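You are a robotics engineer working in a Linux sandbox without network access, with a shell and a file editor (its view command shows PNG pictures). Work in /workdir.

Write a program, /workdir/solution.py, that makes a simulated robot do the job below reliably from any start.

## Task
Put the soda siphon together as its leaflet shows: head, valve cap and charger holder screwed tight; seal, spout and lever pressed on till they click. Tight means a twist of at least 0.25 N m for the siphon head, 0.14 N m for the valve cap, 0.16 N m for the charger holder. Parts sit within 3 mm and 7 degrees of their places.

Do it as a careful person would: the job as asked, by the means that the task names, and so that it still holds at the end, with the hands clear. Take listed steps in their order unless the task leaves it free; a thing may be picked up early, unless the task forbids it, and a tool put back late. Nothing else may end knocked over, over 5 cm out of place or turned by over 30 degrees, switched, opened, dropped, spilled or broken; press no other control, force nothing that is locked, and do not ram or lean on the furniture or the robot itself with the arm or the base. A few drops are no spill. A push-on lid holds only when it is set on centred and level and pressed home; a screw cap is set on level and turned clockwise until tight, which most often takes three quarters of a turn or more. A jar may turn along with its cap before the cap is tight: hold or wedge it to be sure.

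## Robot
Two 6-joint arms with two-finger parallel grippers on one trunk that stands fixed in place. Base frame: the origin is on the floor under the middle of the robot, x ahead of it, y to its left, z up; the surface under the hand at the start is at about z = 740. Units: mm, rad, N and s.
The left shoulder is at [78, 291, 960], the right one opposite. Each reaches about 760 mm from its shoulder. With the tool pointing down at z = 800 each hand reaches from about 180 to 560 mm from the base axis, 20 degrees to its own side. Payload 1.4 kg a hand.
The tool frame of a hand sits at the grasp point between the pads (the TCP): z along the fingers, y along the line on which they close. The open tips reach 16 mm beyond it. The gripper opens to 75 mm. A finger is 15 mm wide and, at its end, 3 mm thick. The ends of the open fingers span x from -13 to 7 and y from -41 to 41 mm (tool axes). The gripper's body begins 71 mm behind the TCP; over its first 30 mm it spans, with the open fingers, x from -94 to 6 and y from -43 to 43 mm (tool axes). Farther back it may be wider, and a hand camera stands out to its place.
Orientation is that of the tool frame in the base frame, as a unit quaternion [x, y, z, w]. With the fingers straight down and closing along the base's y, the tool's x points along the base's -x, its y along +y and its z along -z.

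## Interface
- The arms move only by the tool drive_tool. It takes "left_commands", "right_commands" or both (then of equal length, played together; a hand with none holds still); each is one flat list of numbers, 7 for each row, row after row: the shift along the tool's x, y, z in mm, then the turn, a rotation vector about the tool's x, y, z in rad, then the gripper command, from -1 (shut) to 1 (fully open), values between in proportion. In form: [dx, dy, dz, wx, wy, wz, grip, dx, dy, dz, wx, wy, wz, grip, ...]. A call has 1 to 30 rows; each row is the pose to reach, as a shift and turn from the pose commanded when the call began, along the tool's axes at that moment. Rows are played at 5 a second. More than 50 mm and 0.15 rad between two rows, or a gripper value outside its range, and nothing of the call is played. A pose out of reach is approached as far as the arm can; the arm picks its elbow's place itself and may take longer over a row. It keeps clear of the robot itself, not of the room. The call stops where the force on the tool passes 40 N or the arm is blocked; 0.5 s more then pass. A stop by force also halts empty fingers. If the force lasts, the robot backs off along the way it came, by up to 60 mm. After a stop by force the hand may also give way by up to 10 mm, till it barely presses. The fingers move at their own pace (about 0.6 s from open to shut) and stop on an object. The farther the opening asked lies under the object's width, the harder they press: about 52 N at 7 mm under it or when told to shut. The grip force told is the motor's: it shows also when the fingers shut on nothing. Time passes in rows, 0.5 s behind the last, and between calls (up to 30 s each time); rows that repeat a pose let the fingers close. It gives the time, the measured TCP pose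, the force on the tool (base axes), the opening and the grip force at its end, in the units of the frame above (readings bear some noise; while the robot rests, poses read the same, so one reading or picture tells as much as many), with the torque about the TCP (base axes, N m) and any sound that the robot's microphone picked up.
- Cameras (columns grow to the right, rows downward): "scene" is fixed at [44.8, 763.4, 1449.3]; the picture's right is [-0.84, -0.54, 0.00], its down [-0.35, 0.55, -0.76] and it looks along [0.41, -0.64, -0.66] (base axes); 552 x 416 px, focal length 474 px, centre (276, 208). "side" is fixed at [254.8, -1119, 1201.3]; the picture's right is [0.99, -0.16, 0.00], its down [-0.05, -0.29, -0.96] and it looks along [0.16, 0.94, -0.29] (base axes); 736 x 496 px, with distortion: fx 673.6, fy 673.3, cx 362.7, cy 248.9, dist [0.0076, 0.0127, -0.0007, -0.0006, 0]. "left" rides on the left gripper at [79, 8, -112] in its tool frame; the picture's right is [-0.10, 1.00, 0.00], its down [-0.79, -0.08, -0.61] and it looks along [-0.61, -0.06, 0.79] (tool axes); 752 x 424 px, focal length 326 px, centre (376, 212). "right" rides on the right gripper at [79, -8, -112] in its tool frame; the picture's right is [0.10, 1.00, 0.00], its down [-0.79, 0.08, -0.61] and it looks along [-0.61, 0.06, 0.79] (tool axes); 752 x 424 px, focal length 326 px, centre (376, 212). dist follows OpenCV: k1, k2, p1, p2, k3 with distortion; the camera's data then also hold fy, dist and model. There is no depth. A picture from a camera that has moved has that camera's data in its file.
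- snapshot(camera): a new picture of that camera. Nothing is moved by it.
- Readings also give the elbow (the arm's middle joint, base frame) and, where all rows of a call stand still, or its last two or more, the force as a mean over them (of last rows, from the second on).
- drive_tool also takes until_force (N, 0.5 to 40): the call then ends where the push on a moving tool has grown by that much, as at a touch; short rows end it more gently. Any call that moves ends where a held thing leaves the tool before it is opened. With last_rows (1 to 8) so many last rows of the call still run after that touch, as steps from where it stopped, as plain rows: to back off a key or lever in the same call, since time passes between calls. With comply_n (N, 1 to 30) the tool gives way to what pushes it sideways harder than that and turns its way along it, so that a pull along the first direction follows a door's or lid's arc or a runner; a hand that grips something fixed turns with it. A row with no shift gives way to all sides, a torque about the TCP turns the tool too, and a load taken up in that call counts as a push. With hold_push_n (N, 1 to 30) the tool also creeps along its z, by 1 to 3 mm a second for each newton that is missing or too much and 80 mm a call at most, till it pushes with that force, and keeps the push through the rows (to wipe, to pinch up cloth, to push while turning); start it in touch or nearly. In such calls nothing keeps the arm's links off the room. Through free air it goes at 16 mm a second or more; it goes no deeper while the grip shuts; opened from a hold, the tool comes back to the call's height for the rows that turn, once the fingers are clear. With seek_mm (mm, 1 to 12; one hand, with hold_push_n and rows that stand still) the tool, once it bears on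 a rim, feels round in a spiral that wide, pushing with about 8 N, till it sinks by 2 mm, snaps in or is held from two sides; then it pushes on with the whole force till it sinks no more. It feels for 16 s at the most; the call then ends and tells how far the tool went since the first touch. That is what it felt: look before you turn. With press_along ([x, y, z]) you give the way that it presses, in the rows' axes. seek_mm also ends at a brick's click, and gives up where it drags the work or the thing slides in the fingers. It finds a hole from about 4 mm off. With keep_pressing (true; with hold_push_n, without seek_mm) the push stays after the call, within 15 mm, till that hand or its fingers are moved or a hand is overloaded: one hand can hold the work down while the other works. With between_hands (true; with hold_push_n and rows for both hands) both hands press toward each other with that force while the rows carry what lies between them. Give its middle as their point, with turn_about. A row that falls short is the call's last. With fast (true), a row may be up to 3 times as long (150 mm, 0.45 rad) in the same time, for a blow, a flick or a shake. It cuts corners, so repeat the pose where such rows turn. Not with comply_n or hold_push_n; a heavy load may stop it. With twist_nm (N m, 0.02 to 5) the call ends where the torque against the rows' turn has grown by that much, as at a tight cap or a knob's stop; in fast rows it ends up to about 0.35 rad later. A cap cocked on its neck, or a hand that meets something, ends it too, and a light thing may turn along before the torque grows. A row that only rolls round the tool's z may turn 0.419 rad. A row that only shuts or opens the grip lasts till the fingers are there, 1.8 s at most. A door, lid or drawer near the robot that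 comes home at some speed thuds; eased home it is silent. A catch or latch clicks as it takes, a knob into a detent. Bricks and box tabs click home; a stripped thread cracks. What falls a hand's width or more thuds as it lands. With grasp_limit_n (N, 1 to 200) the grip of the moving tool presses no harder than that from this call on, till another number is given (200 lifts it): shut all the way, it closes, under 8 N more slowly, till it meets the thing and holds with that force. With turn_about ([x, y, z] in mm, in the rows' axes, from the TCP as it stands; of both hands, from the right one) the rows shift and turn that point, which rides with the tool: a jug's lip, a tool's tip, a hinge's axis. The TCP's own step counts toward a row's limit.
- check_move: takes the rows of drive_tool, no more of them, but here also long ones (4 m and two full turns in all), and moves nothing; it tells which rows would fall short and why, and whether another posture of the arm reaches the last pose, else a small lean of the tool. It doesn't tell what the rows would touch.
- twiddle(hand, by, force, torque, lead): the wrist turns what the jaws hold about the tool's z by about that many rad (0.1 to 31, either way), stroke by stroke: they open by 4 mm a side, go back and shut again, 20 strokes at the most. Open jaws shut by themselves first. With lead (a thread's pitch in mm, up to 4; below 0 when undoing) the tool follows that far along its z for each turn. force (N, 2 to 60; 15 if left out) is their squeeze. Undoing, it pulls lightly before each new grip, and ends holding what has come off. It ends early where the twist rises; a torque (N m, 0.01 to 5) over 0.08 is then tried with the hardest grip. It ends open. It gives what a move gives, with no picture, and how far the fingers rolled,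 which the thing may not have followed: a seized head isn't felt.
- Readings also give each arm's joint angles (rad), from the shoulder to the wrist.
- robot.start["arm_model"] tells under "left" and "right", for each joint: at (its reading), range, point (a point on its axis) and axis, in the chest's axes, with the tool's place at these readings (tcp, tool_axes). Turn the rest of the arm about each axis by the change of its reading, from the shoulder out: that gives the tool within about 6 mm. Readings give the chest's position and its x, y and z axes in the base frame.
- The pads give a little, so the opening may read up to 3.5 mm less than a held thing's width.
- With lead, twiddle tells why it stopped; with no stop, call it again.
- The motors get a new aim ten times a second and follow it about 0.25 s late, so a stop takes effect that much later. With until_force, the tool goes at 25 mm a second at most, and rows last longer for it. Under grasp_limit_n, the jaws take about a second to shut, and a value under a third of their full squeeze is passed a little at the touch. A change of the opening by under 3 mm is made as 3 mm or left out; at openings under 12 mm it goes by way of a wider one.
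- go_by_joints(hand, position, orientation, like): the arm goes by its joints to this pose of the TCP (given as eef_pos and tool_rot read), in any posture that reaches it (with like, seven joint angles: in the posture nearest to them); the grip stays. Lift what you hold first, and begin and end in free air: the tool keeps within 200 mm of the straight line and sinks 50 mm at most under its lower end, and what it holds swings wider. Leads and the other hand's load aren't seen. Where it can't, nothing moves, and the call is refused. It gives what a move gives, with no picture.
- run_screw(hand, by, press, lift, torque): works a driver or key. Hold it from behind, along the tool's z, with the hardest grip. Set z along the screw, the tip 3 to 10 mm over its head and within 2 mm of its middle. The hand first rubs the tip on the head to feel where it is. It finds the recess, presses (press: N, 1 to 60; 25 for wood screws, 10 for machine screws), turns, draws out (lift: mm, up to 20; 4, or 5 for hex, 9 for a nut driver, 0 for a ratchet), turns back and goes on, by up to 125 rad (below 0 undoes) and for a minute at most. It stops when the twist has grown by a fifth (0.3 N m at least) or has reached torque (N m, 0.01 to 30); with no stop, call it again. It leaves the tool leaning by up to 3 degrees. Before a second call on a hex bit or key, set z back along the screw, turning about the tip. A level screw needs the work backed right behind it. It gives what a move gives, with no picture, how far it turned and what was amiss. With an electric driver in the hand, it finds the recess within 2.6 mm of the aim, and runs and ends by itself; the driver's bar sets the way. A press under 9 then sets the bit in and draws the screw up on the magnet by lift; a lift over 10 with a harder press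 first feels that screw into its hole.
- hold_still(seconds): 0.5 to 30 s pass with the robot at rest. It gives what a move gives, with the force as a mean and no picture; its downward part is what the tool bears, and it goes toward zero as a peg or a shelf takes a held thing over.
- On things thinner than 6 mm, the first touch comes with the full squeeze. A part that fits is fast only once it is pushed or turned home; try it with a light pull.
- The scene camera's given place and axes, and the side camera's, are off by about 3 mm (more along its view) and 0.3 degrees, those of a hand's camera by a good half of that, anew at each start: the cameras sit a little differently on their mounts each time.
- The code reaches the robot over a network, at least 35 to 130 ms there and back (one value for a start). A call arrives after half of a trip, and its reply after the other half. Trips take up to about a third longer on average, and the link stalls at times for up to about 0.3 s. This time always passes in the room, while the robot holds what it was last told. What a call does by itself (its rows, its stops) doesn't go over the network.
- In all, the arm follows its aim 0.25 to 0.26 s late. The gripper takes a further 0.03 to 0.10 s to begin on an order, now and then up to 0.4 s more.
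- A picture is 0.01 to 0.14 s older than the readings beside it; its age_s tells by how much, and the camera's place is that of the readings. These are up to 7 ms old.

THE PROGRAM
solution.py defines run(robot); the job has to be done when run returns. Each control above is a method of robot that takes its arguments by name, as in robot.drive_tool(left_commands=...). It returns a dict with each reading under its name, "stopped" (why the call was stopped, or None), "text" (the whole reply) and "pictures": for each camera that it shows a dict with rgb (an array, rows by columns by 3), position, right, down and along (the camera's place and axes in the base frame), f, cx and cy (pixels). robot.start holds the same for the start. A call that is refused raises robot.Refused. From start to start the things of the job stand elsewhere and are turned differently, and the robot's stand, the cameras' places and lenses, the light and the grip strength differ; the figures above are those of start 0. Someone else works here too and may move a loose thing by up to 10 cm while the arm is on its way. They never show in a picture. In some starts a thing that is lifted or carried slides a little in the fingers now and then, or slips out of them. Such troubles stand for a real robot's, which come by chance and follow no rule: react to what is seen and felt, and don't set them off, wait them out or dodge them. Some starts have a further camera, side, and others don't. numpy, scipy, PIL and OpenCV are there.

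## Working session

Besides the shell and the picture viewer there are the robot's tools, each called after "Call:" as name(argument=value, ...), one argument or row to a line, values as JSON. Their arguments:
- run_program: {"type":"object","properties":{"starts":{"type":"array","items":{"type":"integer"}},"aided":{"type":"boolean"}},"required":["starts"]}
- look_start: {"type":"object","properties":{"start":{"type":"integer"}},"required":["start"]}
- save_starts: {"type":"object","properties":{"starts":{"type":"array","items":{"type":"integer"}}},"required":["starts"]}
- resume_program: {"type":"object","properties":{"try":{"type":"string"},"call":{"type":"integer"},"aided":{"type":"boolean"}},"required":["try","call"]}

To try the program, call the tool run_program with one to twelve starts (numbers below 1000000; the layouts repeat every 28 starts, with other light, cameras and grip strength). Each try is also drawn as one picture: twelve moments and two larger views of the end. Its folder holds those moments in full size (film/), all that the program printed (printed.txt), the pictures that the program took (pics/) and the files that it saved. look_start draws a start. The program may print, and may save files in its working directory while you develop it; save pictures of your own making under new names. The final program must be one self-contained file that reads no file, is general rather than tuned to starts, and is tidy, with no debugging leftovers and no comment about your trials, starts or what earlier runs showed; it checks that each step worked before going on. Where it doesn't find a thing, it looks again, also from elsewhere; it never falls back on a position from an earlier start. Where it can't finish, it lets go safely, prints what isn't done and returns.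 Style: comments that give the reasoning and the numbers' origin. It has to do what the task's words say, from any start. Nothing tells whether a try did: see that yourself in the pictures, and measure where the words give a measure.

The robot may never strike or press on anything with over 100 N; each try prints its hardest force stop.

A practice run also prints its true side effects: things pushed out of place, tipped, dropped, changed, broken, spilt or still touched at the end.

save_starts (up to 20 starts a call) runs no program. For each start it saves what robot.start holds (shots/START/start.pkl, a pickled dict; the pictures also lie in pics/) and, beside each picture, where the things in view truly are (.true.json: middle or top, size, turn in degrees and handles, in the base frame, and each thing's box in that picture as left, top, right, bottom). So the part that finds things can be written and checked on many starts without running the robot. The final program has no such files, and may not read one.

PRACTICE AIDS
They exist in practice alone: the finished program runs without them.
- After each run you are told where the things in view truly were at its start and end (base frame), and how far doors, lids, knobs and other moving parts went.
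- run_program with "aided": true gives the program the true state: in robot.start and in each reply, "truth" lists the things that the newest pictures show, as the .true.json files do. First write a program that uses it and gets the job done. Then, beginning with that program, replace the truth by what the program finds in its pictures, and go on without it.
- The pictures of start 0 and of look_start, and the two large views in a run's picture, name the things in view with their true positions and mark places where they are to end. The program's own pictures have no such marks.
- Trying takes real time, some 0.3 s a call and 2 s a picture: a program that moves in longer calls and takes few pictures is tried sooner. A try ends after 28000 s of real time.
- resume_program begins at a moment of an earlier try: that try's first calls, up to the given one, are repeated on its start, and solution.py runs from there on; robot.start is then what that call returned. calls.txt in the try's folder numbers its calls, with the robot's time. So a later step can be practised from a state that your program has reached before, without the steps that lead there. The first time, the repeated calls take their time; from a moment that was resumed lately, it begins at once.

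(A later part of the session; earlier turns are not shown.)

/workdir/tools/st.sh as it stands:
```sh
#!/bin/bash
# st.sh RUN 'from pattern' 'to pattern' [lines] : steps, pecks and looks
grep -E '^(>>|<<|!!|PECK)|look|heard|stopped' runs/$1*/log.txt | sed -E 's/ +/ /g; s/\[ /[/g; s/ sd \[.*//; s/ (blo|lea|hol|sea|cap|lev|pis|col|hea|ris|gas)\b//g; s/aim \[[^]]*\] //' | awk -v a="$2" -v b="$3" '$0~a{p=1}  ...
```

Call:
run_program(
  starts=[2998,3003,3006,3014,3015,3017,3019,3020,3021,3023],
)

```text
start 2998: the program ran to its end; ended at 2263 s after 1269 calls; force stops 0; side effects: none; picture: runs/053_start2998/film.png
truly, at the start (base frame, mm): siphon bottle middle [377.0, 214.0, 832.0], turned 6.0 degrees; neck collar middle [549.0, 60.0, 744.0], turned 171.0 degrees; level sleeve middle [498.0, 459.0, 769.0], turned 82.0 degrees; riser tube middle [658.0, 155.0, 750.0], turned 10.0 degrees; neck gasket middle [564.0, 167.0, 743.0], turned 59.0 degrees; valve piston middle [442.0, 118.0, 758.0], turned 33.0 degrees; valve spring middle [468.0, 207.0, 746.0], turned 140.0 degrees; gas charger middle [533.0, 218.0, 772.0], turned -16.0 degrees; siphon head middle [673.0, -82.0, 771.0], turned 172.0 degrees; valve cap middle [323.0, -225.0, 747.0], turned -36.0 degrees; inlet seal middle [611.0, -172.0, 745.0], turned -133.0 degrees; charger holder middle [550.0, -123.0, 756.0], turned 167.0 degrees; siphon spout middle [460.0, 48.0, 747.0], turned -93.0 degrees; siphon lever middle [333.0, -91.0, 749.0], turned 85.0 degrees
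truly, at the end (base frame, mm): siphon bottle middle [345.0, 142.0, 832.0], turned -96.0 degrees; neck collar middle [344.0, 142.0, 902.0], turned 84.0 degrees; level sleeve middle [344.0, 143.0, 898.0], turned -127.0 degrees; riser tube middle [345.0, 143.0, 846.0], turned 153.0 degrees; neck gasket middle [345.0, 144.0, 934.0], turned 90.0 degrees; valve piston middle [344.0, 142.0, 969.0], turned -91.0 degrees; valve spring middle [345.0, 142.0, 965.0], turned 56.0 degrees; gas charger middle [332.0, 192.0, 983.0], turned -86.0 degrees; siphon head middle [333.0, 149.0, 942.0], turned 105.0 degrees; valve cap middle [345.0, 142.0, 971.0], turned -142.0 degrees; inlet seal middle [331.0, 193.0, 956.0], turned -38.0 degrees; charger holder middle [331.0, 193.0, 988.0], turned 125.0 degrees; siphon spout middle [360.0, 85.0, 970.0], turned 105.0 degrees; siphon lever middle [346.0, 143.0, 973.0], turned 105.0 degrees; draining block middle [576.0, 390.0, 759.0], turned -90.0 degrees
All parts are on.
time 2262.6 calls 1269

start 3003: the program ran to its end; ended at 2452 s after 1392 calls; force stops 0; side effects: none; picture: runs/053_start3003/film.png
truly, at the start (base frame, mm): siphon bottle middle [643.0, 29.0, 832.0], turned 132.0 degrees; neck collar middle [376.0, 61.0, 744.0], turned 157.0 degrees; level sleeve middle [556.0, 201.0, 769.0], turned -173.0 degrees; riser tube middle [726.0, 267.0, 750.0], turned -171.0 degrees; neck gasket middle [515.0, 143.0, 743.0], turned -72.0 degrees; valve piston middle [559.0, -116.0, 758.0], turned 28.0 degrees; valve spring middle [466.0, 31.0, 746.0], turned -95.0 degrees; gas charger middle [740.0, -99.0, 772.0], turned -72.0 degrees; siphon head middle [654.0, -147.0, 771.0], turned 66.0 degrees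; valve cap middle [479.0, -272.0, 747.0], turned 60.0 degrees; inlet seal middle [514.0, 30.0, 745.0], turned -95.0 degrees; charger holder middle [555.0, -330.0, 756.0], turned 122.0 degrees; siphon spout middle [491.0, -111.0, 747.0], turned -122.0 degrees; siphon lever middle [401.0, -140.0, 749.0], turned 82.0 degrees; draining block middle [626.0, 240.0, 759.0], turned -90.0 degrees
truly, at the end (base frame, mm): siphon bottle middle [358.0, 160.0, 832.0], turned 25.0 degrees; neck collar middle [358.0, 159.0, 902.0], turned 112.0 degrees; level sleeve middle [358.0, 160.0, 898.0], turned 156.0 degrees; riser tube middle [358.0, 159.0, 846.0], turned -103.0 degrees; neck gasket middle [358.0, 160.0, 934.0], turned 90.0 degrees; valve piston middle [358.0, 159.0, 969.0], turned 24.0 degrees; valve spring middle [358.0, 159.0, 965.0], turned 144.0 degrees; gas charger middle [390.0, 201.0, 983.0], turned -77.0 degrees; siphon head middle [356.0, 173.0, 942.0], turned 53.0 degrees; valve cap middle [358.0, 160.0, 970.0], turned 82.0 degrees; inlet seal middle [389.0, 201.0, 956.0], turned 157.0 degrees; charger holder middle [389.0, 201.0, 987.0], turned 109.0 degrees; siphon spout middle [321.0, 113.0, 969.0], turned 51.0 degrees; siphon lever middle [360.0, 159.0, 973.0], turned 54.0 degrees; walnut fudge bar middle [526.0, 610.0, 748.0], turned 4.0 degrees
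truly, parts that move: brown mailer right inner wall turns from 90 (shut) to 0 (open) degrees: 0 at the start, 0 to 0 on the way, 0 at the end
Setback: the spring isn't where it was.
All parts are on.
time 2452.4 calls 1392

start 3006: the program ran to its end; ended at 2538 s after 1439 calls; force stops 0; side effects: none; picture: runs/053_start3006/film.png
truly, at the start (base frame, mm): siphon bottle middle [591.0, 180.0, 832.0], turned -60.0 degrees; neck collar middle [651.0, 457.0, 744.0], turned 89.0 degrees; level sleeve middle [519.0, 344.0, 769.0], turned -169.0 degrees; riser tube middle [435.0, 190.0, 750.0], turned -43.0 degrees; neck gasket middle [473.0, 304.0, 743.0], turned 83.0 degrees; valve piston middle [368.0, 368.0, 758.0], turned 152.0 degrees; valve spring middle [388.0, -193.0, 746.0], turned 150.0 degrees; gas charger middle [335.0, 175.0, 772.0], turned -151.0 degrees; siphon head middle [610.0, -16.0, 771.0], turned 52.0 degrees; valve cap middle [515.0, -85.0, 747.0], turned -4.0 degrees; inlet seal middle [348.0, -33.0, 745.0], turned 135.0 degrees; charger holder middle [621.0, -160.0, 756.0], turned 120.0 degrees; siphon spout middle [442.0, 46.0, 747.0], turned -71.0 degrees; siphon lever middle [322.0, -121.0, 749.0], turned 96.0 degrees; draining block middle [576.0, 390.0, 759.0], turned -90.0 degrees
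truly, at the end (base frame, mm): siphon bottle middle [335.0, 47.0, 832.0], turned -153.0 degrees; neck collar middle [335.0, 46.0, 902.0], turned -88.0 degrees; level sleeve middle [335.0, 46.0, 898.0], turned 130.0 degrees; riser tube middle [335.0, 46.0, 846.0], turned -93.0 degrees; neck gasket middle [334.0, 47.0, 934.0], turned -93.0 degrees; valve piston middle [335.0, 47.0, 969.0], turned 130.0 degrees; valve spring middle [335.0, 47.0, 965.0], turned -136.0 degrees; gas charger middle [327.0, 98.0, 983.0], turned 177.0 degrees; siphon head middle [325.0, 55.0, 942.0], turned 99.0 degrees; valve cap middle [335.0, 47.0, 971.0], turned 67.0 degrees; inlet seal middle [327.0, 98.0, 956.0], turned 148.0 degrees; charger holder middle [327.0, 98.0, 988.0], turned 109.0 degrees; siphon spout middle [345.0, -12.0, 970.0], turned 99.0 degrees; siphon lever middle [337.0, 48.0, 973.0], turned 100.0 degrees; draining block middle [576.0, 390.0, 759.0], turned -90.0 degrees
Setback: the seal can't be fitted as it was held.
All parts are on.
time 2537.9 calls 1439

start 3014: the program ran to its end; ended at 2453 s after 1388 calls; force stops 0; side effects: none; picture: runs/053_start3014/film.png
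truly, at the start (base frame, mm): siphon bottle middle [649.0, -155.0, 832.0], turned 31.0 degrees; neck collar middle [433.0, 49.0, 744.0], turned 103.0 degrees; level sleeve middle [618.0, -54.0, 769.0], turned 61.0 degrees; riser tube middle [725.0, 157.0, 750.0], turned -155.0 degrees; neck gasket middle [720.0, 229.0, 743.0], turned -41.0 degrees; valve piston middle [369.0, 75.0, 758.0], turned 69.0 degrees; valve spring middle [463.0, -366.0, 746.0], turned 0.0 degrees; gas charger middle [445.0, 120.0, 772.0], turned -41.0 degrees; siphon head middle [721.0, -359.0, 771.0], turned -3.0 degrees; valve cap middle [554.0, -465.0, 747.0], turned 119.0 degrees; inlet seal middle [503.0, -400.0, 745.0], turned -56.0 degrees; charger holder middle [496.0, -139.0, 756.0], turned 94.0 degrees; siphon spout middle [476.0, -270.0, 747.0], turned -77.0 degrees; siphon lever middle [396.0, -260.0, 749.0], turned 103.0 degrees; walnut fudge bar middle [526.0, 510.0, 748.0], turned 4.0 degrees
truly, at the end (base frame, mm): siphon bottle middle [379.0, -46.0, 832.0], turned 101.0 degrees; neck collar middle [379.0, -47.0, 902.0], turned 122.0 degrees; level sleeve middle [378.0, -45.0, 898.0], turned 114.0 degrees; riser tube middle [379.0, -45.0, 846.0], turned -12.0 degrees; neck gasket middle [378.0, -45.0, 934.0], turned -157.0 degrees; valve piston middle [379.0, -46.0, 969.0], turned 97.0 degrees; valve spring middle [378.0, -47.0, 965.0], turned 75.0 degrees; gas charger middle [393.0, 4.0, 983.0], turned -58.0 degrees; siphon head middle [373.0, -34.0, 942.0], turned 74.0 degrees; valve cap middle [379.0, -46.0, 971.0], turned -155.0 degrees; inlet seal middle [393.0, 4.0, 956.0], turned 35.0 degrees; charger holder middle [393.0, 4.0, 988.0], turned 81.0 degrees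; siphon spout middle [362.0, -103.0, 970.0], turned 73.0 degrees; siphon lever middle [381.0, -46.0, 973.0], turned 74.0 degrees; walnut fudge bar middle [526.0, 510.0, 748.0], turned 4.0 degrees; brown mailer right inner wall middle [484.0, 639.0, 741.0], turned to 0.0 degrees (shut 90.0, open 0.0)
truly, parts that move: brown mailer right inner wall turns from 90 (shut) to 0 (open) degrees: 0 at the start, 0 to 0 on the way, 0 at the end
Setback: the bottle isn't where it was.
All parts are on.
time 2453.3 calls 1388

start 3015: the program ran to its end; ended at 2321 s after 1347 calls; force stops 1, the hardest at 40 N; side effects: none; picture: runs/053_start3015/film.png
truly, at the start (base frame, mm): siphon bottle middle [369.0, 155.0, 832.0], turned -176.0 degrees; neck collar middle [421.0, -68.0, 744.0], turned 155.0 degrees; level sleeve middle [564.0, 34.0, 769.0], turned 1.0 degrees; riser tube middle [381.0, 300.0, 750.0], turned 38.0 degrees; neck gasket middle [327.0, 321.0, 743.0], turned -162.0 degrees; valve piston middle [539.0, -38.0, 758.0], turned 74.0 degrees; valve spring middle [329.0, -256.0, 746.0], turned 44.0 degrees; gas charger middle [503.0, -27.0, 772.0], turned 137.0 degrees; siphon head middle [555.0, -209.0, 771.0], turned -15.0 degrees; valve cap middle [574.0, -314.0, 747.0], turned 50.0 degrees; inlet seal middle [455.0, -251.0, 745.0], turned -170.0 degrees; charger holder middle [343.0, -167.0, 756.0], turned 137.0 degrees; siphon spout middle [313.0, -59.0, 747.0], turned -59.0 degrees; siphon lever middle [407.0, -328.0, 749.0], turned 89.0 degrees; draining block middle [526.0, 190.0, 759.0], turned -90.0 degrees; walnut fudge bar middle [426.0, 560.0, 748.0], turned 4.0 degrees
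truly, at the end (base frame, mm): siphon bottle middle [332.0, 74.0, 832.0], turned 171.0 degrees; neck collar middle [332.0, 74.0, 902.0], turned 166.0 degrees; level sleeve middle [333.0, 73.0, 898.0], turned 5.0 degrees; riser tube middle [333.0, 73.0, 846.0], turned 51.0 degrees; neck gasket middle [333.0, 73.0, 934.0], turned 4.0 degrees; valve piston middle [333.0, 73.0, 969.0], turned 87.0 degrees; valve spring middle [332.0, 73.0, 965.0], turned 124.0 degrees; siphon head middle [335.0, 87.0, 942.0], turned 36.0 degrees; valve cap middle [332.0, 74.0, 971.0], turned 116.0 degrees; inlet seal middle [375.0, 104.0, 956.0], turned -172.0 degrees; charger holder middle [375.0, 104.0, 988.0], turned 96.0 degrees; siphon spout middle [285.0, 39.0, 970.0], turned 36.0 degrees; siphon lever middle [334.0, 72.0, 973.0], turned 36.0 degrees; walnut fudge bar middle [426.0, 560.0, 748.0], turned 4.0 degrees; brown mailer right inner wall middle [384.0, 689.0, 741.0], turned to 0.0 degrees (shut 90.0, open 0.0); brown mailer right wall top middle [384.0, 722.0, 741.0], turned to 0.0 degrees (shut 90.0, open 0.0)
truly, parts that move: brown mailer right inner wall turns from 90 (shut) to 0 (open) degrees: 0 at the start, 0 to 0 on the way, 0 at the end; brown mailer right wall top turns from 90 (shut) to 0 (open) degrees: 0 at the start, 0 to 0 on the way, 0 at the end
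Setback: the seal doesn't click.
Setback: the seal doesn't click.
All parts are on.
time 2320.6 calls 1347

start 3017: the program ran to its end; ended at 2708 s after 1580 calls; force stops 0; side effects: none; picture: runs/053_start3017/film.png
truly, at the start (base frame, mm): siphon bottle middle [554.0, 108.0, 832.0], turned -52.0 degrees; neck collar middle [352.0, 260.0, 744.0], turned 113.0 degrees; level sleeve middle [434.0, 270.0, 769.0], turned -89.0 degrees; riser tube middle [675.0, 147.0, 750.0], turned 178.0 degrees; neck gasket middle [647.0, 337.0, 743.0], turned 151.0 degrees; valve piston middle [529.0, -212.0, 758.0], turned -152.0 degrees; valve spring middle [430.0, -80.0, 746.0], turned 19.0 degrees; gas charger middle [386.0, 128.0, 772.0], turned -97.0 degrees; siphon head middle [728.0, -178.0, 771.0], turned -174.0 degrees; valve cap middle [337.0, -71.0, 747.0], turned 158.0 degrees; inlet seal middle [320.0, -263.0, 745.0], turned -35.0 degrees; charger holder middle [638.0, 3.0, 756.0], turned 79.0 degrees; siphon spout middle [422.0, 30.0, 747.0], turned -88.0 degrees; siphon lever middle [413.0, -243.0, 749.0], turned 86.0 degrees; draining block middle [576.0, 290.0, 759.0], turned -90.0 degrees
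truly, at the end (base frame, mm): siphon bottle middle [362.0, 64.0, 832.0], turned -126.0 degrees; neck collar middle [362.0, 63.0, 902.0], turned 11.0 degrees; level sleeve middle [362.0, 64.0, 898.0], turned 101.0 degrees; riser tube middle [363.0, 64.0, 846.0], turned 115.0 degrees; neck gasket middle [363.0, 64.0, 934.0], turned 95.0 degrees; valve piston middle [362.0, 64.0, 969.0], turned 160.0 degrees; valve spring middle [362.0, 64.0, 965.0], turned -104.0 degrees; gas charger middle [375.0, 114.0, 983.0], turned 162.0 degrees; siphon head middle [356.0, 75.0, 942.0], turned 76.0 degrees; valve cap middle [362.0, 64.0, 971.0], turned 31.0 degrees; inlet seal middle [375.0, 114.0, 956.0], turned -142.0 degrees; charger holder middle [375.0, 114.0, 988.0], turned 27.0 degrees; siphon spout middle [348.0, 6.0, 970.0], turned 76.0 degrees; siphon lever middle [364.0, 64.0, 973.0], turned 77.0 degrees; walnut fudge bar middle [476.0, 660.0, 748.0], turned 4.0 degrees; draining block middle [576.0, 290.0, 759.0], turned -90.0 degrees
Setback: the seal is gripped too low to go in.
Setback: the seal can't be fitted as it was held.
All parts are on.
time 2708.4 calls 1580

start 3019: the program ran to its end; ended at 2645 s after 1436 calls; force stops 1, the hardest at 47 N; side effects: none; picture: runs/053_start3019/film.png
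truly, at the start (base frame, mm): siphon bottle middle [486.0, 132.0, 832.0], turned 9.0 degrees; neck collar middle [707.0, 80.0, 744.0], turned 65.0 degrees; level sleeve middle [604.0, 28.0, 769.0], turned 143.0 degrees; riser tube middle [371.0, 191.0, 750.0], turned -17.0 degrees; neck gasket middle [401.0, 46.0, 743.0], turned 173.0 degrees; valve piston middle [439.0, -219.0, 758.0], turned 38.0 degrees; valve spring middle [549.0, -239.0, 746.0], turned -125.0 degrees; gas charger middle [770.0, 176.0, 772.0], turned -137.0 degrees; siphon head middle [667.0, -117.0, 771.0], turned 133.0 degrees; valve cap middle [538.0, -116.0, 747.0], turned 117.0 degrees; inlet seal middle [633.0, -233.0, 745.0], turned 145.0 degrees; charger holder middle [413.0, -34.0, 756.0], turned 18.0 degrees; siphon spout middle [468.0, -143.0, 747.0], turned -93.0 degrees; siphon lever middle [415.0, -340.0, 749.0], turned 62.0 degrees; draining block middle [626.0, 190.0, 759.0], turned -90.0 degrees; walnut fudge bar middle [526.0, 560.0, 748.0], turned 4.0 degrees
truly, at the end (base frame, mm): siphon bottle middle [387.0, -127.0, 832.0], turned -4.0 degrees; neck collar middle [387.0, -127.0, 902.0], turned 14.0 degrees; level sleeve middle [387.0, -127.0, 898.0], turned 110.0 degrees; riser tube middle [387.0, -127.0, 846.0], turned -32.0 degrees; neck gasket middle [386.0, -128.0, 934.0], turned 43.0 degrees; valve piston middle [387.0, -127.0, 969.0], turned -7.0 degrees; gas charger middle [402.0, -77.0, 983.0], turned 160.0 degrees; siphon head middle [381.0, -115.0, 942.0], turned 73.0 degrees; valve cap middle [387.0, -127.0, 971.0], turned 140.0 degrees; inlet seal middle [402.0, -77.0, 956.0], turned 41.0 degrees; charger holder middle [402.0, -77.0, 988.0], turned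 -7.0 degrees; siphon spout middle [369.0, -183.0, 970.0], turned 73.0 degrees; siphon lever middle [389.0, -127.0, 973.0], turned 73.0 degrees; walnut fudge bar middle [526.0, 560.0, 748.0], turned 4.0 degrees; brown mailer right inner wall middle [484.0, 689.0, 741.0], turned to 0.0 degrees (shut 90.0, open 0.0); brown mailer right wall top middle [484.0, 722.0, 741.0], turned to 0.0 degrees (shut 90.0, open 0.0)
truly, parts that move: brown mailer right inner wall turns from 90 (shut) to 0 (open) degrees: 0 at the start, 0 to 0 on the way, 0 at the end; brown mailer right wall top turns from 90 (shut) to 0 (open) degrees: 0 at the start, 0 to 0 on the way, 0 at the end
Setback: the seal can't be fitted as it was held.
Setback: the seal lies otherwise than it seemed to.
Setback: the left arm was stopped.
All parts are on.
time 2645.4 calls 1436

start 3020: the program ran to its end; ended at 2731 s after 1664 calls; force stops 0; side effects: none; picture: runs/053_start3020/film.png
truly, at the start (base frame, mm): siphon bottle middle [549.0, -136.0, 832.0], turned 106.0 degrees; neck collar middle [650.0, -14.0, 744.0], turned -93.0 degrees; level sleeve middle [489.0, -22.0, 769.0], turned -178.0 degrees; riser tube middle [394.0, 211.0, 750.0], turned 67.0 degrees; neck gasket middle [653.0, 100.0, 743.0], turned 89.0 degrees; valve piston middle [451.0, -270.0, 758.0], turned 97.0 degrees; valve spring middle [524.0, -243.0, 746.0], turned -122.0 degrees; gas charger middle [423.0, -212.0, 772.0], turned -125.0 degrees; siphon head middle [463.0, -336.0, 771.0], turned -177.0 degrees; valve cap middle [392.0, -148.0, 747.0], turned 65.0 degrees; inlet seal middle [417.0, -444.0, 745.0], turned -60.0 degrees; charger holder middle [555.0, -489.0, 756.0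], turned -159.0 degrees; siphon spout middle [341.0, -224.0, 747.0], turned -73.0 degrees; siphon lever middle [340.0, -398.0, 749.0], turned 62.0 degrees; walnut fudge bar middle [476.0, 460.0, 748.0], turned 4.0 degrees; brown mailer right inner wall middle [434.0, 589.0, 741.0], turned to 0.0 degrees (shut 90.0, open 0.0)
truly, at the end (base frame, mm): siphon bottle middle [367.0, 51.0, 832.0], turned -41.0 degrees; neck collar middle [367.0, 50.0, 902.0], turned 91.0 degrees; level sleeve middle [367.0, 51.0, 898.0], turned -51.0 degrees; riser tube middle [367.0, 51.0, 846.0], turned 37.0 degrees; valve piston middle [367.0, 51.0, 969.0], turned -98.0 degrees; valve spring middle [366.0, 51.0, 965.0], turned 107.0 degrees; gas charger middle [370.0, 103.0, 983.0], turned -38.0 degrees; siphon head middle [359.0, 61.0, 942.0], turned 87.0 degrees; valve cap middle [367.0, 51.0, 971.0], turned -159.0 degrees; inlet seal middle [370.0, 103.0, 956.0], turned -7.0 degrees; charger holder middle [370.0, 103.0, 988.0], turned 43.0 degrees; siphon spout middle [363.0, -8.0, 970.0], turned 84.0 degrees; siphon lever middle [369.0, 51.0, 973.0], turned 88.0 degrees; walnut fudge bar middle [476.0, 460.0, 748.0], turned 4.0 degrees; brown mailer right inner wall middle [434.0, 589.0, 741.0], turned to 0.0 degrees (shut 90.0, open 0.0); brown mailer right wall top middle [434.0, 622.0, 741.0], turned to 0.0 degrees (shut 90.0, open 0.0)
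truly, parts that move: brown mailer right inner wall turns from 90 (shut) to 0 (open) degrees: 0 at the start, 0 to 0 on the way, 0 at the end; brown mailer right wall top turns from 90 (shut) to 0 (open) degrees: 0 at the start, 0 to 0 on the way, 0 at the end
All parts are on.
time 2731.0 calls 1664

start 3021: the program ran to its end; ended at 2338 s after 1346 calls; force stops 0; side effects: none; picture: runs/053_start3021/film.png
truly, at the start (base frame, mm): siphon bottle middle [552.0, 27.0, 832.0], turned -102.0 degrees; neck collar middle [317.0, -20.0, 744.0], turned 15.0 degrees; level sleeve middle [401.0, 126.0, 769.0], turned -58.0 degrees; riser tube middle [403.0, 330.0, 750.0], turned -175.0 degrees; neck gasket middle [327.0, 181.0, 743.0], turned -5.0 degrees; valve piston middle [630.0, 19.0, 758.0], turned -163.0 degrees; valve spring middle [555.0, -129.0, 746.0], turned 97.0 degrees; gas charger middle [449.0, 248.0, 772.0], turned 93.0 degrees; siphon head middle [708.0, -266.0, 771.0], turned -132.0 degrees; valve cap middle [458.0, -372.0, 747.0], turned 161.0 degrees; inlet seal middle [317.0, -92.0, 745.0], turned -26.0 degrees; charger holder middle [488.0, -173.0, 756.0], turned 136.0 degrees; siphon spout middle [375.0, -141.0, 747.0], turned -68.0 degrees; siphon lever middle [398.0, -252.0, 749.0], turned 83.0 degrees; draining block middle [526.0, 240.0, 759.0], turned -90.0 degrees
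truly, at the end (base frame, mm): siphon bottle middle [292.0, 86.0, 832.0], turned 87.0 degrees; neck collar middle [292.0, 85.0, 902.0], turned -176.0 degrees; level sleeve middle [292.0, 86.0, 898.0], turned 58.0 degrees; riser tube middle [292.0, 86.0, 846.0], turned 72.0 degrees; neck gasket middle [292.0, 86.0, 934.0], turned 58.0 degrees; valve piston middle [293.0, 86.0, 969.0], turned 15.0 degrees; valve spring middle [293.0, 86.0, 965.0], turned -53.0 degrees; gas charger middle [296.0, 138.0, 983.0], turned -113.0 degrees; siphon head middle [284.0, 96.0, 942.0], turned 85.0 degrees; valve cap middle [292.0, 86.0, 970.0], turned 56.0 degrees; inlet seal middle [296.0, 138.0, 956.0], turned -174.0 degrees; charger holder middle [296.0, 138.0, 987.0], turned 46.0 degrees; siphon spout middle [288.0, 27.0, 969.0], turned 86.0 degrees; siphon lever middle [294.0, 86.0, 973.0], turned 86.0 degrees; walnut fudge bar middle [426.0, 610.0, 748.0], turned 4.0 degrees; draining block middle [526.0, 240.0, 759.0], turned -90.0 degrees
All parts are on.
time 2338.2 calls 1346

start 3023: the program ran to its end; ended at 2562 s after 1442 calls; force stops 0; side effects: none; picture: runs/053_start3023/film.png
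truly, at the start (base frame, mm): siphon bottle middle [374.0, 200.0, 832.0], turned 143.0 degrees; neck collar middle [471.0, 56.0, 744.0], turned -81.0 degrees; level sleeve middle [569.0, -3.0, 769.0], turned 60.0 degrees; riser tube middle [484.0, 227.0, 750.0], turned -172.0 degrees; neck gasket middle [687.0, -85.0, 743.0], turned -91.0 degrees; valve piston middle [635.0, -195.0, 758.0], turned 71.0 degrees; valve spring middle [398.0, -145.0, 746.0], turned -40.0 degrees; gas charger middle [550.0, 113.0, 772.0], turned -15.0 degrees; siphon head middle [746.0, -428.0, 771.0], turned -64.0 degrees; valve cap middle [503.0, -341.0, 747.0], turned 165.0 degrees; inlet seal middle [587.0, -366.0, 745.0], turned -78.0 degrees; charger holder middle [458.0, -420.0, 756.0], turned 7.0 degrees; siphon spout middle [521.0, -84.0, 747.0], turned -84.0 degrees; siphon lever middle [529.0, -218.0, 749.0], turned 95.0 degrees
truly, at the end (base frame, mm): siphon bottle middle [382.0, 138.0, 832.0], turned -138.0 degrees; neck collar middle [382.0, 138.0, 902.0], turned 29.0 degrees; level sleeve middle [381.0, 138.0, 898.0], turned 124.0 degrees; riser tube middle [382.0, 138.0, 846.0], turned -59.0 degrees; neck gasket middle [381.0, 138.0, 934.0], turned 112.0 degrees; valve piston middle [381.0, 139.0, 969.0], turned 143.0 degrees; valve spring middle [381.0, 139.0, 965.0], turned 79.0 degrees; gas charger middle [387.0, 190.0, 983.0], turned 62.0 degrees; siphon head middle [374.0, 149.0, 942.0], turned 83.0 degrees; valve cap middle [382.0, 138.0, 970.0], turned -98.0 degrees; inlet seal middle [388.0, 190.0, 956.0], turned 98.0 degrees; charger holder middle [388.0, 190.0, 987.0], turned -95.0 degrees; siphon spout middle [377.0, 79.0, 969.0], turned 90.0 degrees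; siphon lever middle [383.0, 138.0, 973.0], turned 83.0 degrees; walnut fudge bar middle [526.0, 510.0, 748.0], turned 4.0 degrees; brown mailer right inner wall middle [484.0, 639.0, 741.0], turned to 0.0 degrees (shut 90.0, open 0.0)
truly, parts that move: brown mailer right inner wall turns from 90 (shut) to 0 (open) degrees: 0 at the start, 0 to 0 on the way, 0 at the end
Setback: the sleeve isn't where it was.
Setback: the right arm was stopped.
Setback: something is in the way at the holder.
All parts are on.
time 2561.8 calls 1442
```

```bash
cd /workdir; export OPENBLAS_NUM_THREADS=1; for d in runs/053_*; do echo "== ${d: -4}"; grep -E '^<< (tighten|press|screw)' $d/log.txt | sed -E 's/np.float64//g; s/ +/ /g; s/\[ /[/g; s/ \{\}//' | awk '/tighten/{printf "%s ", substr($4,1,5); next} {print}' | cut -c1-150; done
```

```text
== 2998
0.34) 0.67) << screw head [-0.3 -0.2 -0.4 -0.2 -0.1] yaw -143.9
0.52) << screw cap [0.3 0.2 0.2 -0.2 -0. ] yaw 143.1
<< press spout [0.1 -0.1 0.3 0.8 -1. ] yaw -0.2
<< press seal [-0.1 -0.1 0.7 -0.2 1.5] yaw 0.9
0.55) << screw holder [-0.6 -0.5 1.1 0.6 0.4] yaw 11.6
<< press lever [-0.1 -0.5 1. 0.9 0.2] yaw 0.1
== 3003
0.57) 0.62) << screw head [0.1 0.1 -0.8 -0.2 -0.5] yaw -172.4
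0.28) 0.57) << screw cap [0.2 0. 0.3 0.1 -0. ] yaw -36.2
<< press spout [-0.1 0.5 0.5 0.9 -0.7] yaw -1.6
<< press seal [-0.1 0.3 0.8 -0.8 -0.1] yaw -164.9
0.22) 0.24) 0.28) 0.26) 0.25) 0.34) 0.47) 0.33) << screw holder [0. -0.1 0.2 0.3 0.3] yaw -19.3
<< press lever [-0.2 0. 0.8 0.4 -0.9] yaw 2.4
== 3006
0.2) 0.78) << screw head [-0.2 0.1 0.1 0.1 0. ] yaw -173.8
0.36) 0.71) << screw cap [0.1 -0.1 0.3 0.1 -0.3] yaw -58.5
<< press spout [0.2 0. -0.1 -0.3 -1. ] yaw -1.5
<< press seal [-0.1 -0.1 0.7 -0.4 1.1] yaw -87.9
0.51) << screw holder [0.7 0. 0.6 -0.8 -0.1] yaw -15.4
<< press lever [0. 0.1 -0.3 -0.4 -0.3] yaw 0.1
== 3014
0.61) << screw head [-0.6 0. -0.5 0.2 -0.1] yaw -2.9
0.31) 0.53) << screw cap [0.1 -0.1 0.6 0.2 -0.1] yaw -2.9
<< press spout [-0.2 -0.5 1. 1.6 -1.6] yaw -2.9
<< press seal [0.2 0.1 0.6 -0.2 0.1] yaw 37.9
0.49) 0.51) << screw holder [0.1 -0.5 -0. 0.5 -0.4] yaw 9.0
<< press lever [-0.1 0.2 1. 0.9 -1.6] yaw -0.3
== 3015
0.33) 0.59) << screw head [-0.1 -0. -0.2 -0. 0.1] yaw 39.1
0.55) << screw cap [-0.1 -0.1 0.7 0.2 -0.1] yaw 42.3
<< press spout [-0. 0.4 -0.8 0.7 0.3] yaw 0.4
<< press seal [0.3 0.1 0.6 0.5 0.6] yaw -56.8
0.51) << screw holder [-0.6 0.7 1.5 -0.1 -0.4] yaw 73.3
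<< press lever [0.4 -0.2 0.1 0.2 -0.9] yaw 0.2
== 3017
0.63) << screw head [-0.1 -0.4 -0.5 -0.2 0.3] yaw 136.8
0.48) << screw cap [0.3 0.2 0.4 0.4 0. ] yaw 150.4
<< press spout [-0. -0.8 -0.4 0.6 2.2] yaw -3.6
<< press seal [-0.4 0.2 0.9 -0.5 -0.7] yaw -174.8
0.3) 0.38) 0.38) 0.5) << screw holder [0.1 0.4 1. -0.2 0.5] yaw -66.9
<< press lever [-0.5 0.9 0.1 0.5 -0.5] yaw 0.4
== 3019
0.23) 0.65) << screw head [-0.3 0. -0.3 -0.1 -0.2] yaw 79.3
0.28) 0.56) << screw cap [0.1 -0.1 0.4 -0.1 0.4] yaw -72.0
<< press spout [0.6 1.1 -0.1 0.3 -0.8] yaw -1.8
<< press seal [0.3 0.2 0.8 -0.4 0.6] yaw 178.8
0.59) << screw holder [0.5 0.2 0.5 -0.1 -0.8] yaw -69.7
<< press lever [0.2 -0.3 -0. -0.3 -0. ] yaw 0.5
== 3020
0.15) 0.63) << screw head [-0.3 -0.3 -0.2 0.3 0.5] yaw -145.6
0.25) 0.61) << screw cap [-0.3 0. 0.4 0.6 0.2] yaw 33.7
<< press spout [0.6 -0.5 0.7 0.7 -0.7] yaw -2.8
<< press seal [0.1 0.4 0.6 -0.4 -2.5] yaw -24.8
0.2) 0.36) 0.74) << screw holder [-0.2 0.3 0.3 0.1 -0.3] yaw -61.6
<< press lever [0.4 -0.4 -0.4 -0.8 0.7] yaw -0.3
== 3021
0.12) 0.68) << screw head [-0.1 -0.3 -0.6 0. 0.3] yaw -102.7
0.23) 0.59) << screw cap [-0.2 -0. 0.5 0.3 0.1] yaw 157.1
<< press spout [-0.1 -0.1 0.1 2.2 0.6] yaw -0.8
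<< press seal [-0.1 -0.1 0.7 -0.5 -0.2] yaw 120.1
0.3) 0.6) << screw holder [-0.2 -0.1 0.7 -0.8 -0. ] yaw -39.8
<< press lever [-0.3 0. 0.3 0.5 0.5] yaw -0.7
== 3023
0.26) 0.61) << screw head [-0.3 0. -0.6 0. 0.2] yaw 6.0
0.26) 0.49) << screw cap [-0. -0. 0.3 0. 0.1] yaw -7.9
<< press spout [-0.6 -0.1 -0. 1.2 1.5] yaw 8.8
<< press seal [0. -0. 0.8 0.1 0.2] yaw 78.8
0.54) << screw holder [-0. -0.2 0.1 -0.6 0.9] yaw 168.1
<< press lever [-0.9 -0.2 0.5 1.1 -0.1] yaw -0.4
```

View /workdir/runs/053_start3023/film.png

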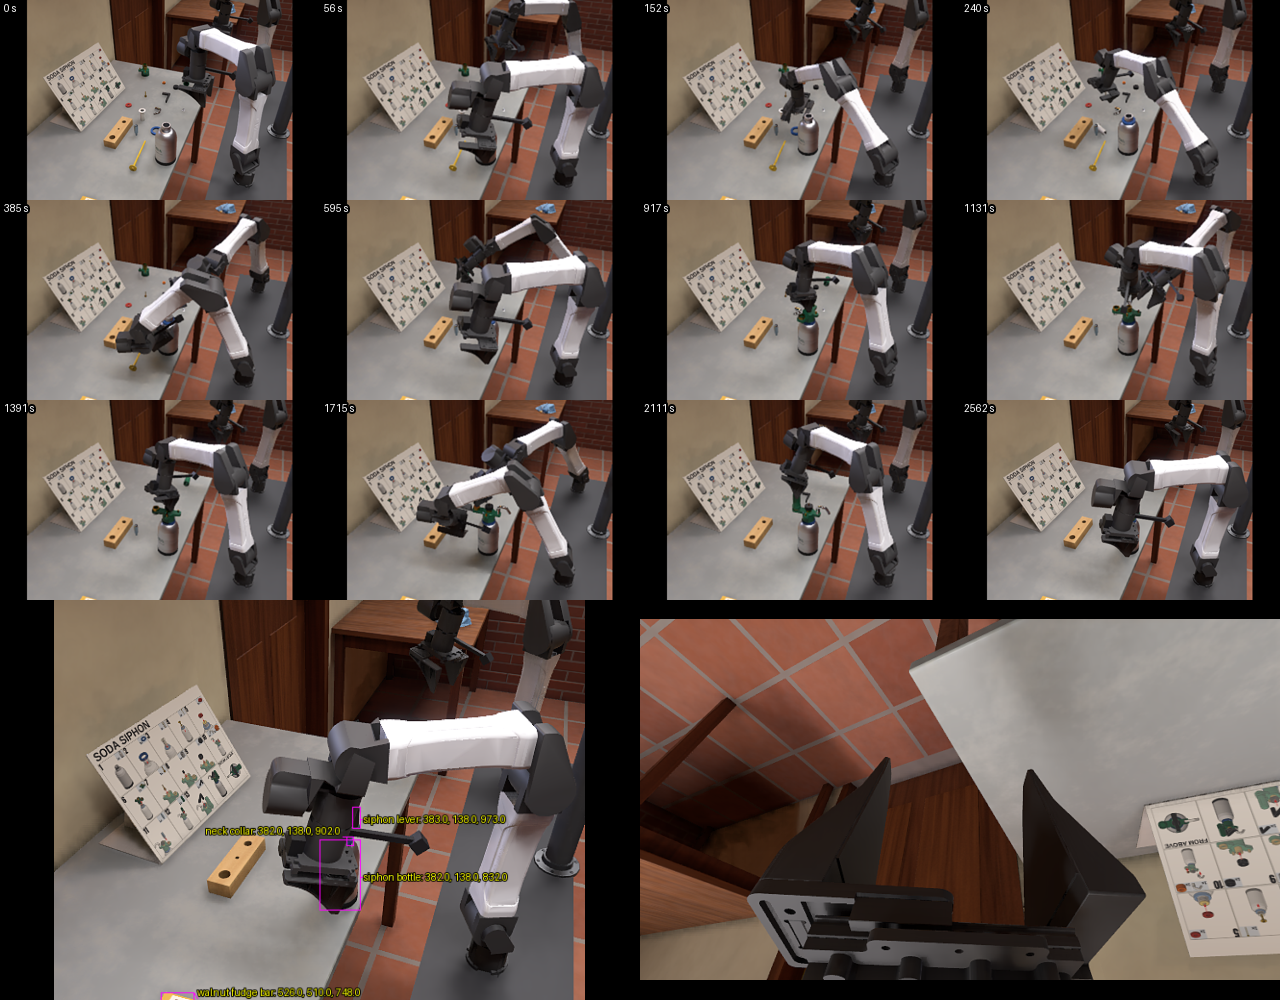

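```bash
cd /workdir; ls; wc -l src/*.py; tools/st.sh 053_start3023 '>> press spout' '>> mount seal' 80 220
```

```text
__pycache__
pics
runs
shots
solution.py
src
start0
tools
view
   288 src/a_geometry.py
   105 src/b_parts.py
   149 src/c_arm.py
   150 src/d_belief.py
   222 src/e_pictures.py
   354 src/f_sight.py
   256 src/g_motion.py
   384 src/h_plans.py
   503 src/i_skills.py
   217 src/j_fasten.py
   133 src/k_job.py
    93 src/z_debug.py
  2854 total
>> press spout
>> watch left 25
 #928 look l seen HEAD SPOUT 
 #929 look r seen HEAD SPOUT 
 #931 look l seen HEAD SPOUT 
>> straighten spout left
 #935 look l seen HEAD SPOUT 
 #936 look r seen HEAD SPOUT 
 #940 look l seen HEAD SPOUT 
 #941 look r seen HEAD SPOUT 
>> push left
 #945 1635.8 drive l n3 [1.92 0.29 1.56 -0. 0.01 0. -1. ] -> [341.9, 139.8, 972.5] F [0.6, -0.1, 14.9] M [-0.38, -0.02, -0.01] w 15.0 53.4 ['heard: snap']
<< push None True
 #949 look l seen HEAD SPOUT 
 #950 look r seen HEAD SPOUT 
<< press spout [-0.6 -0.1 -0. 1.2 1.5] yaw 8.8 {}
```

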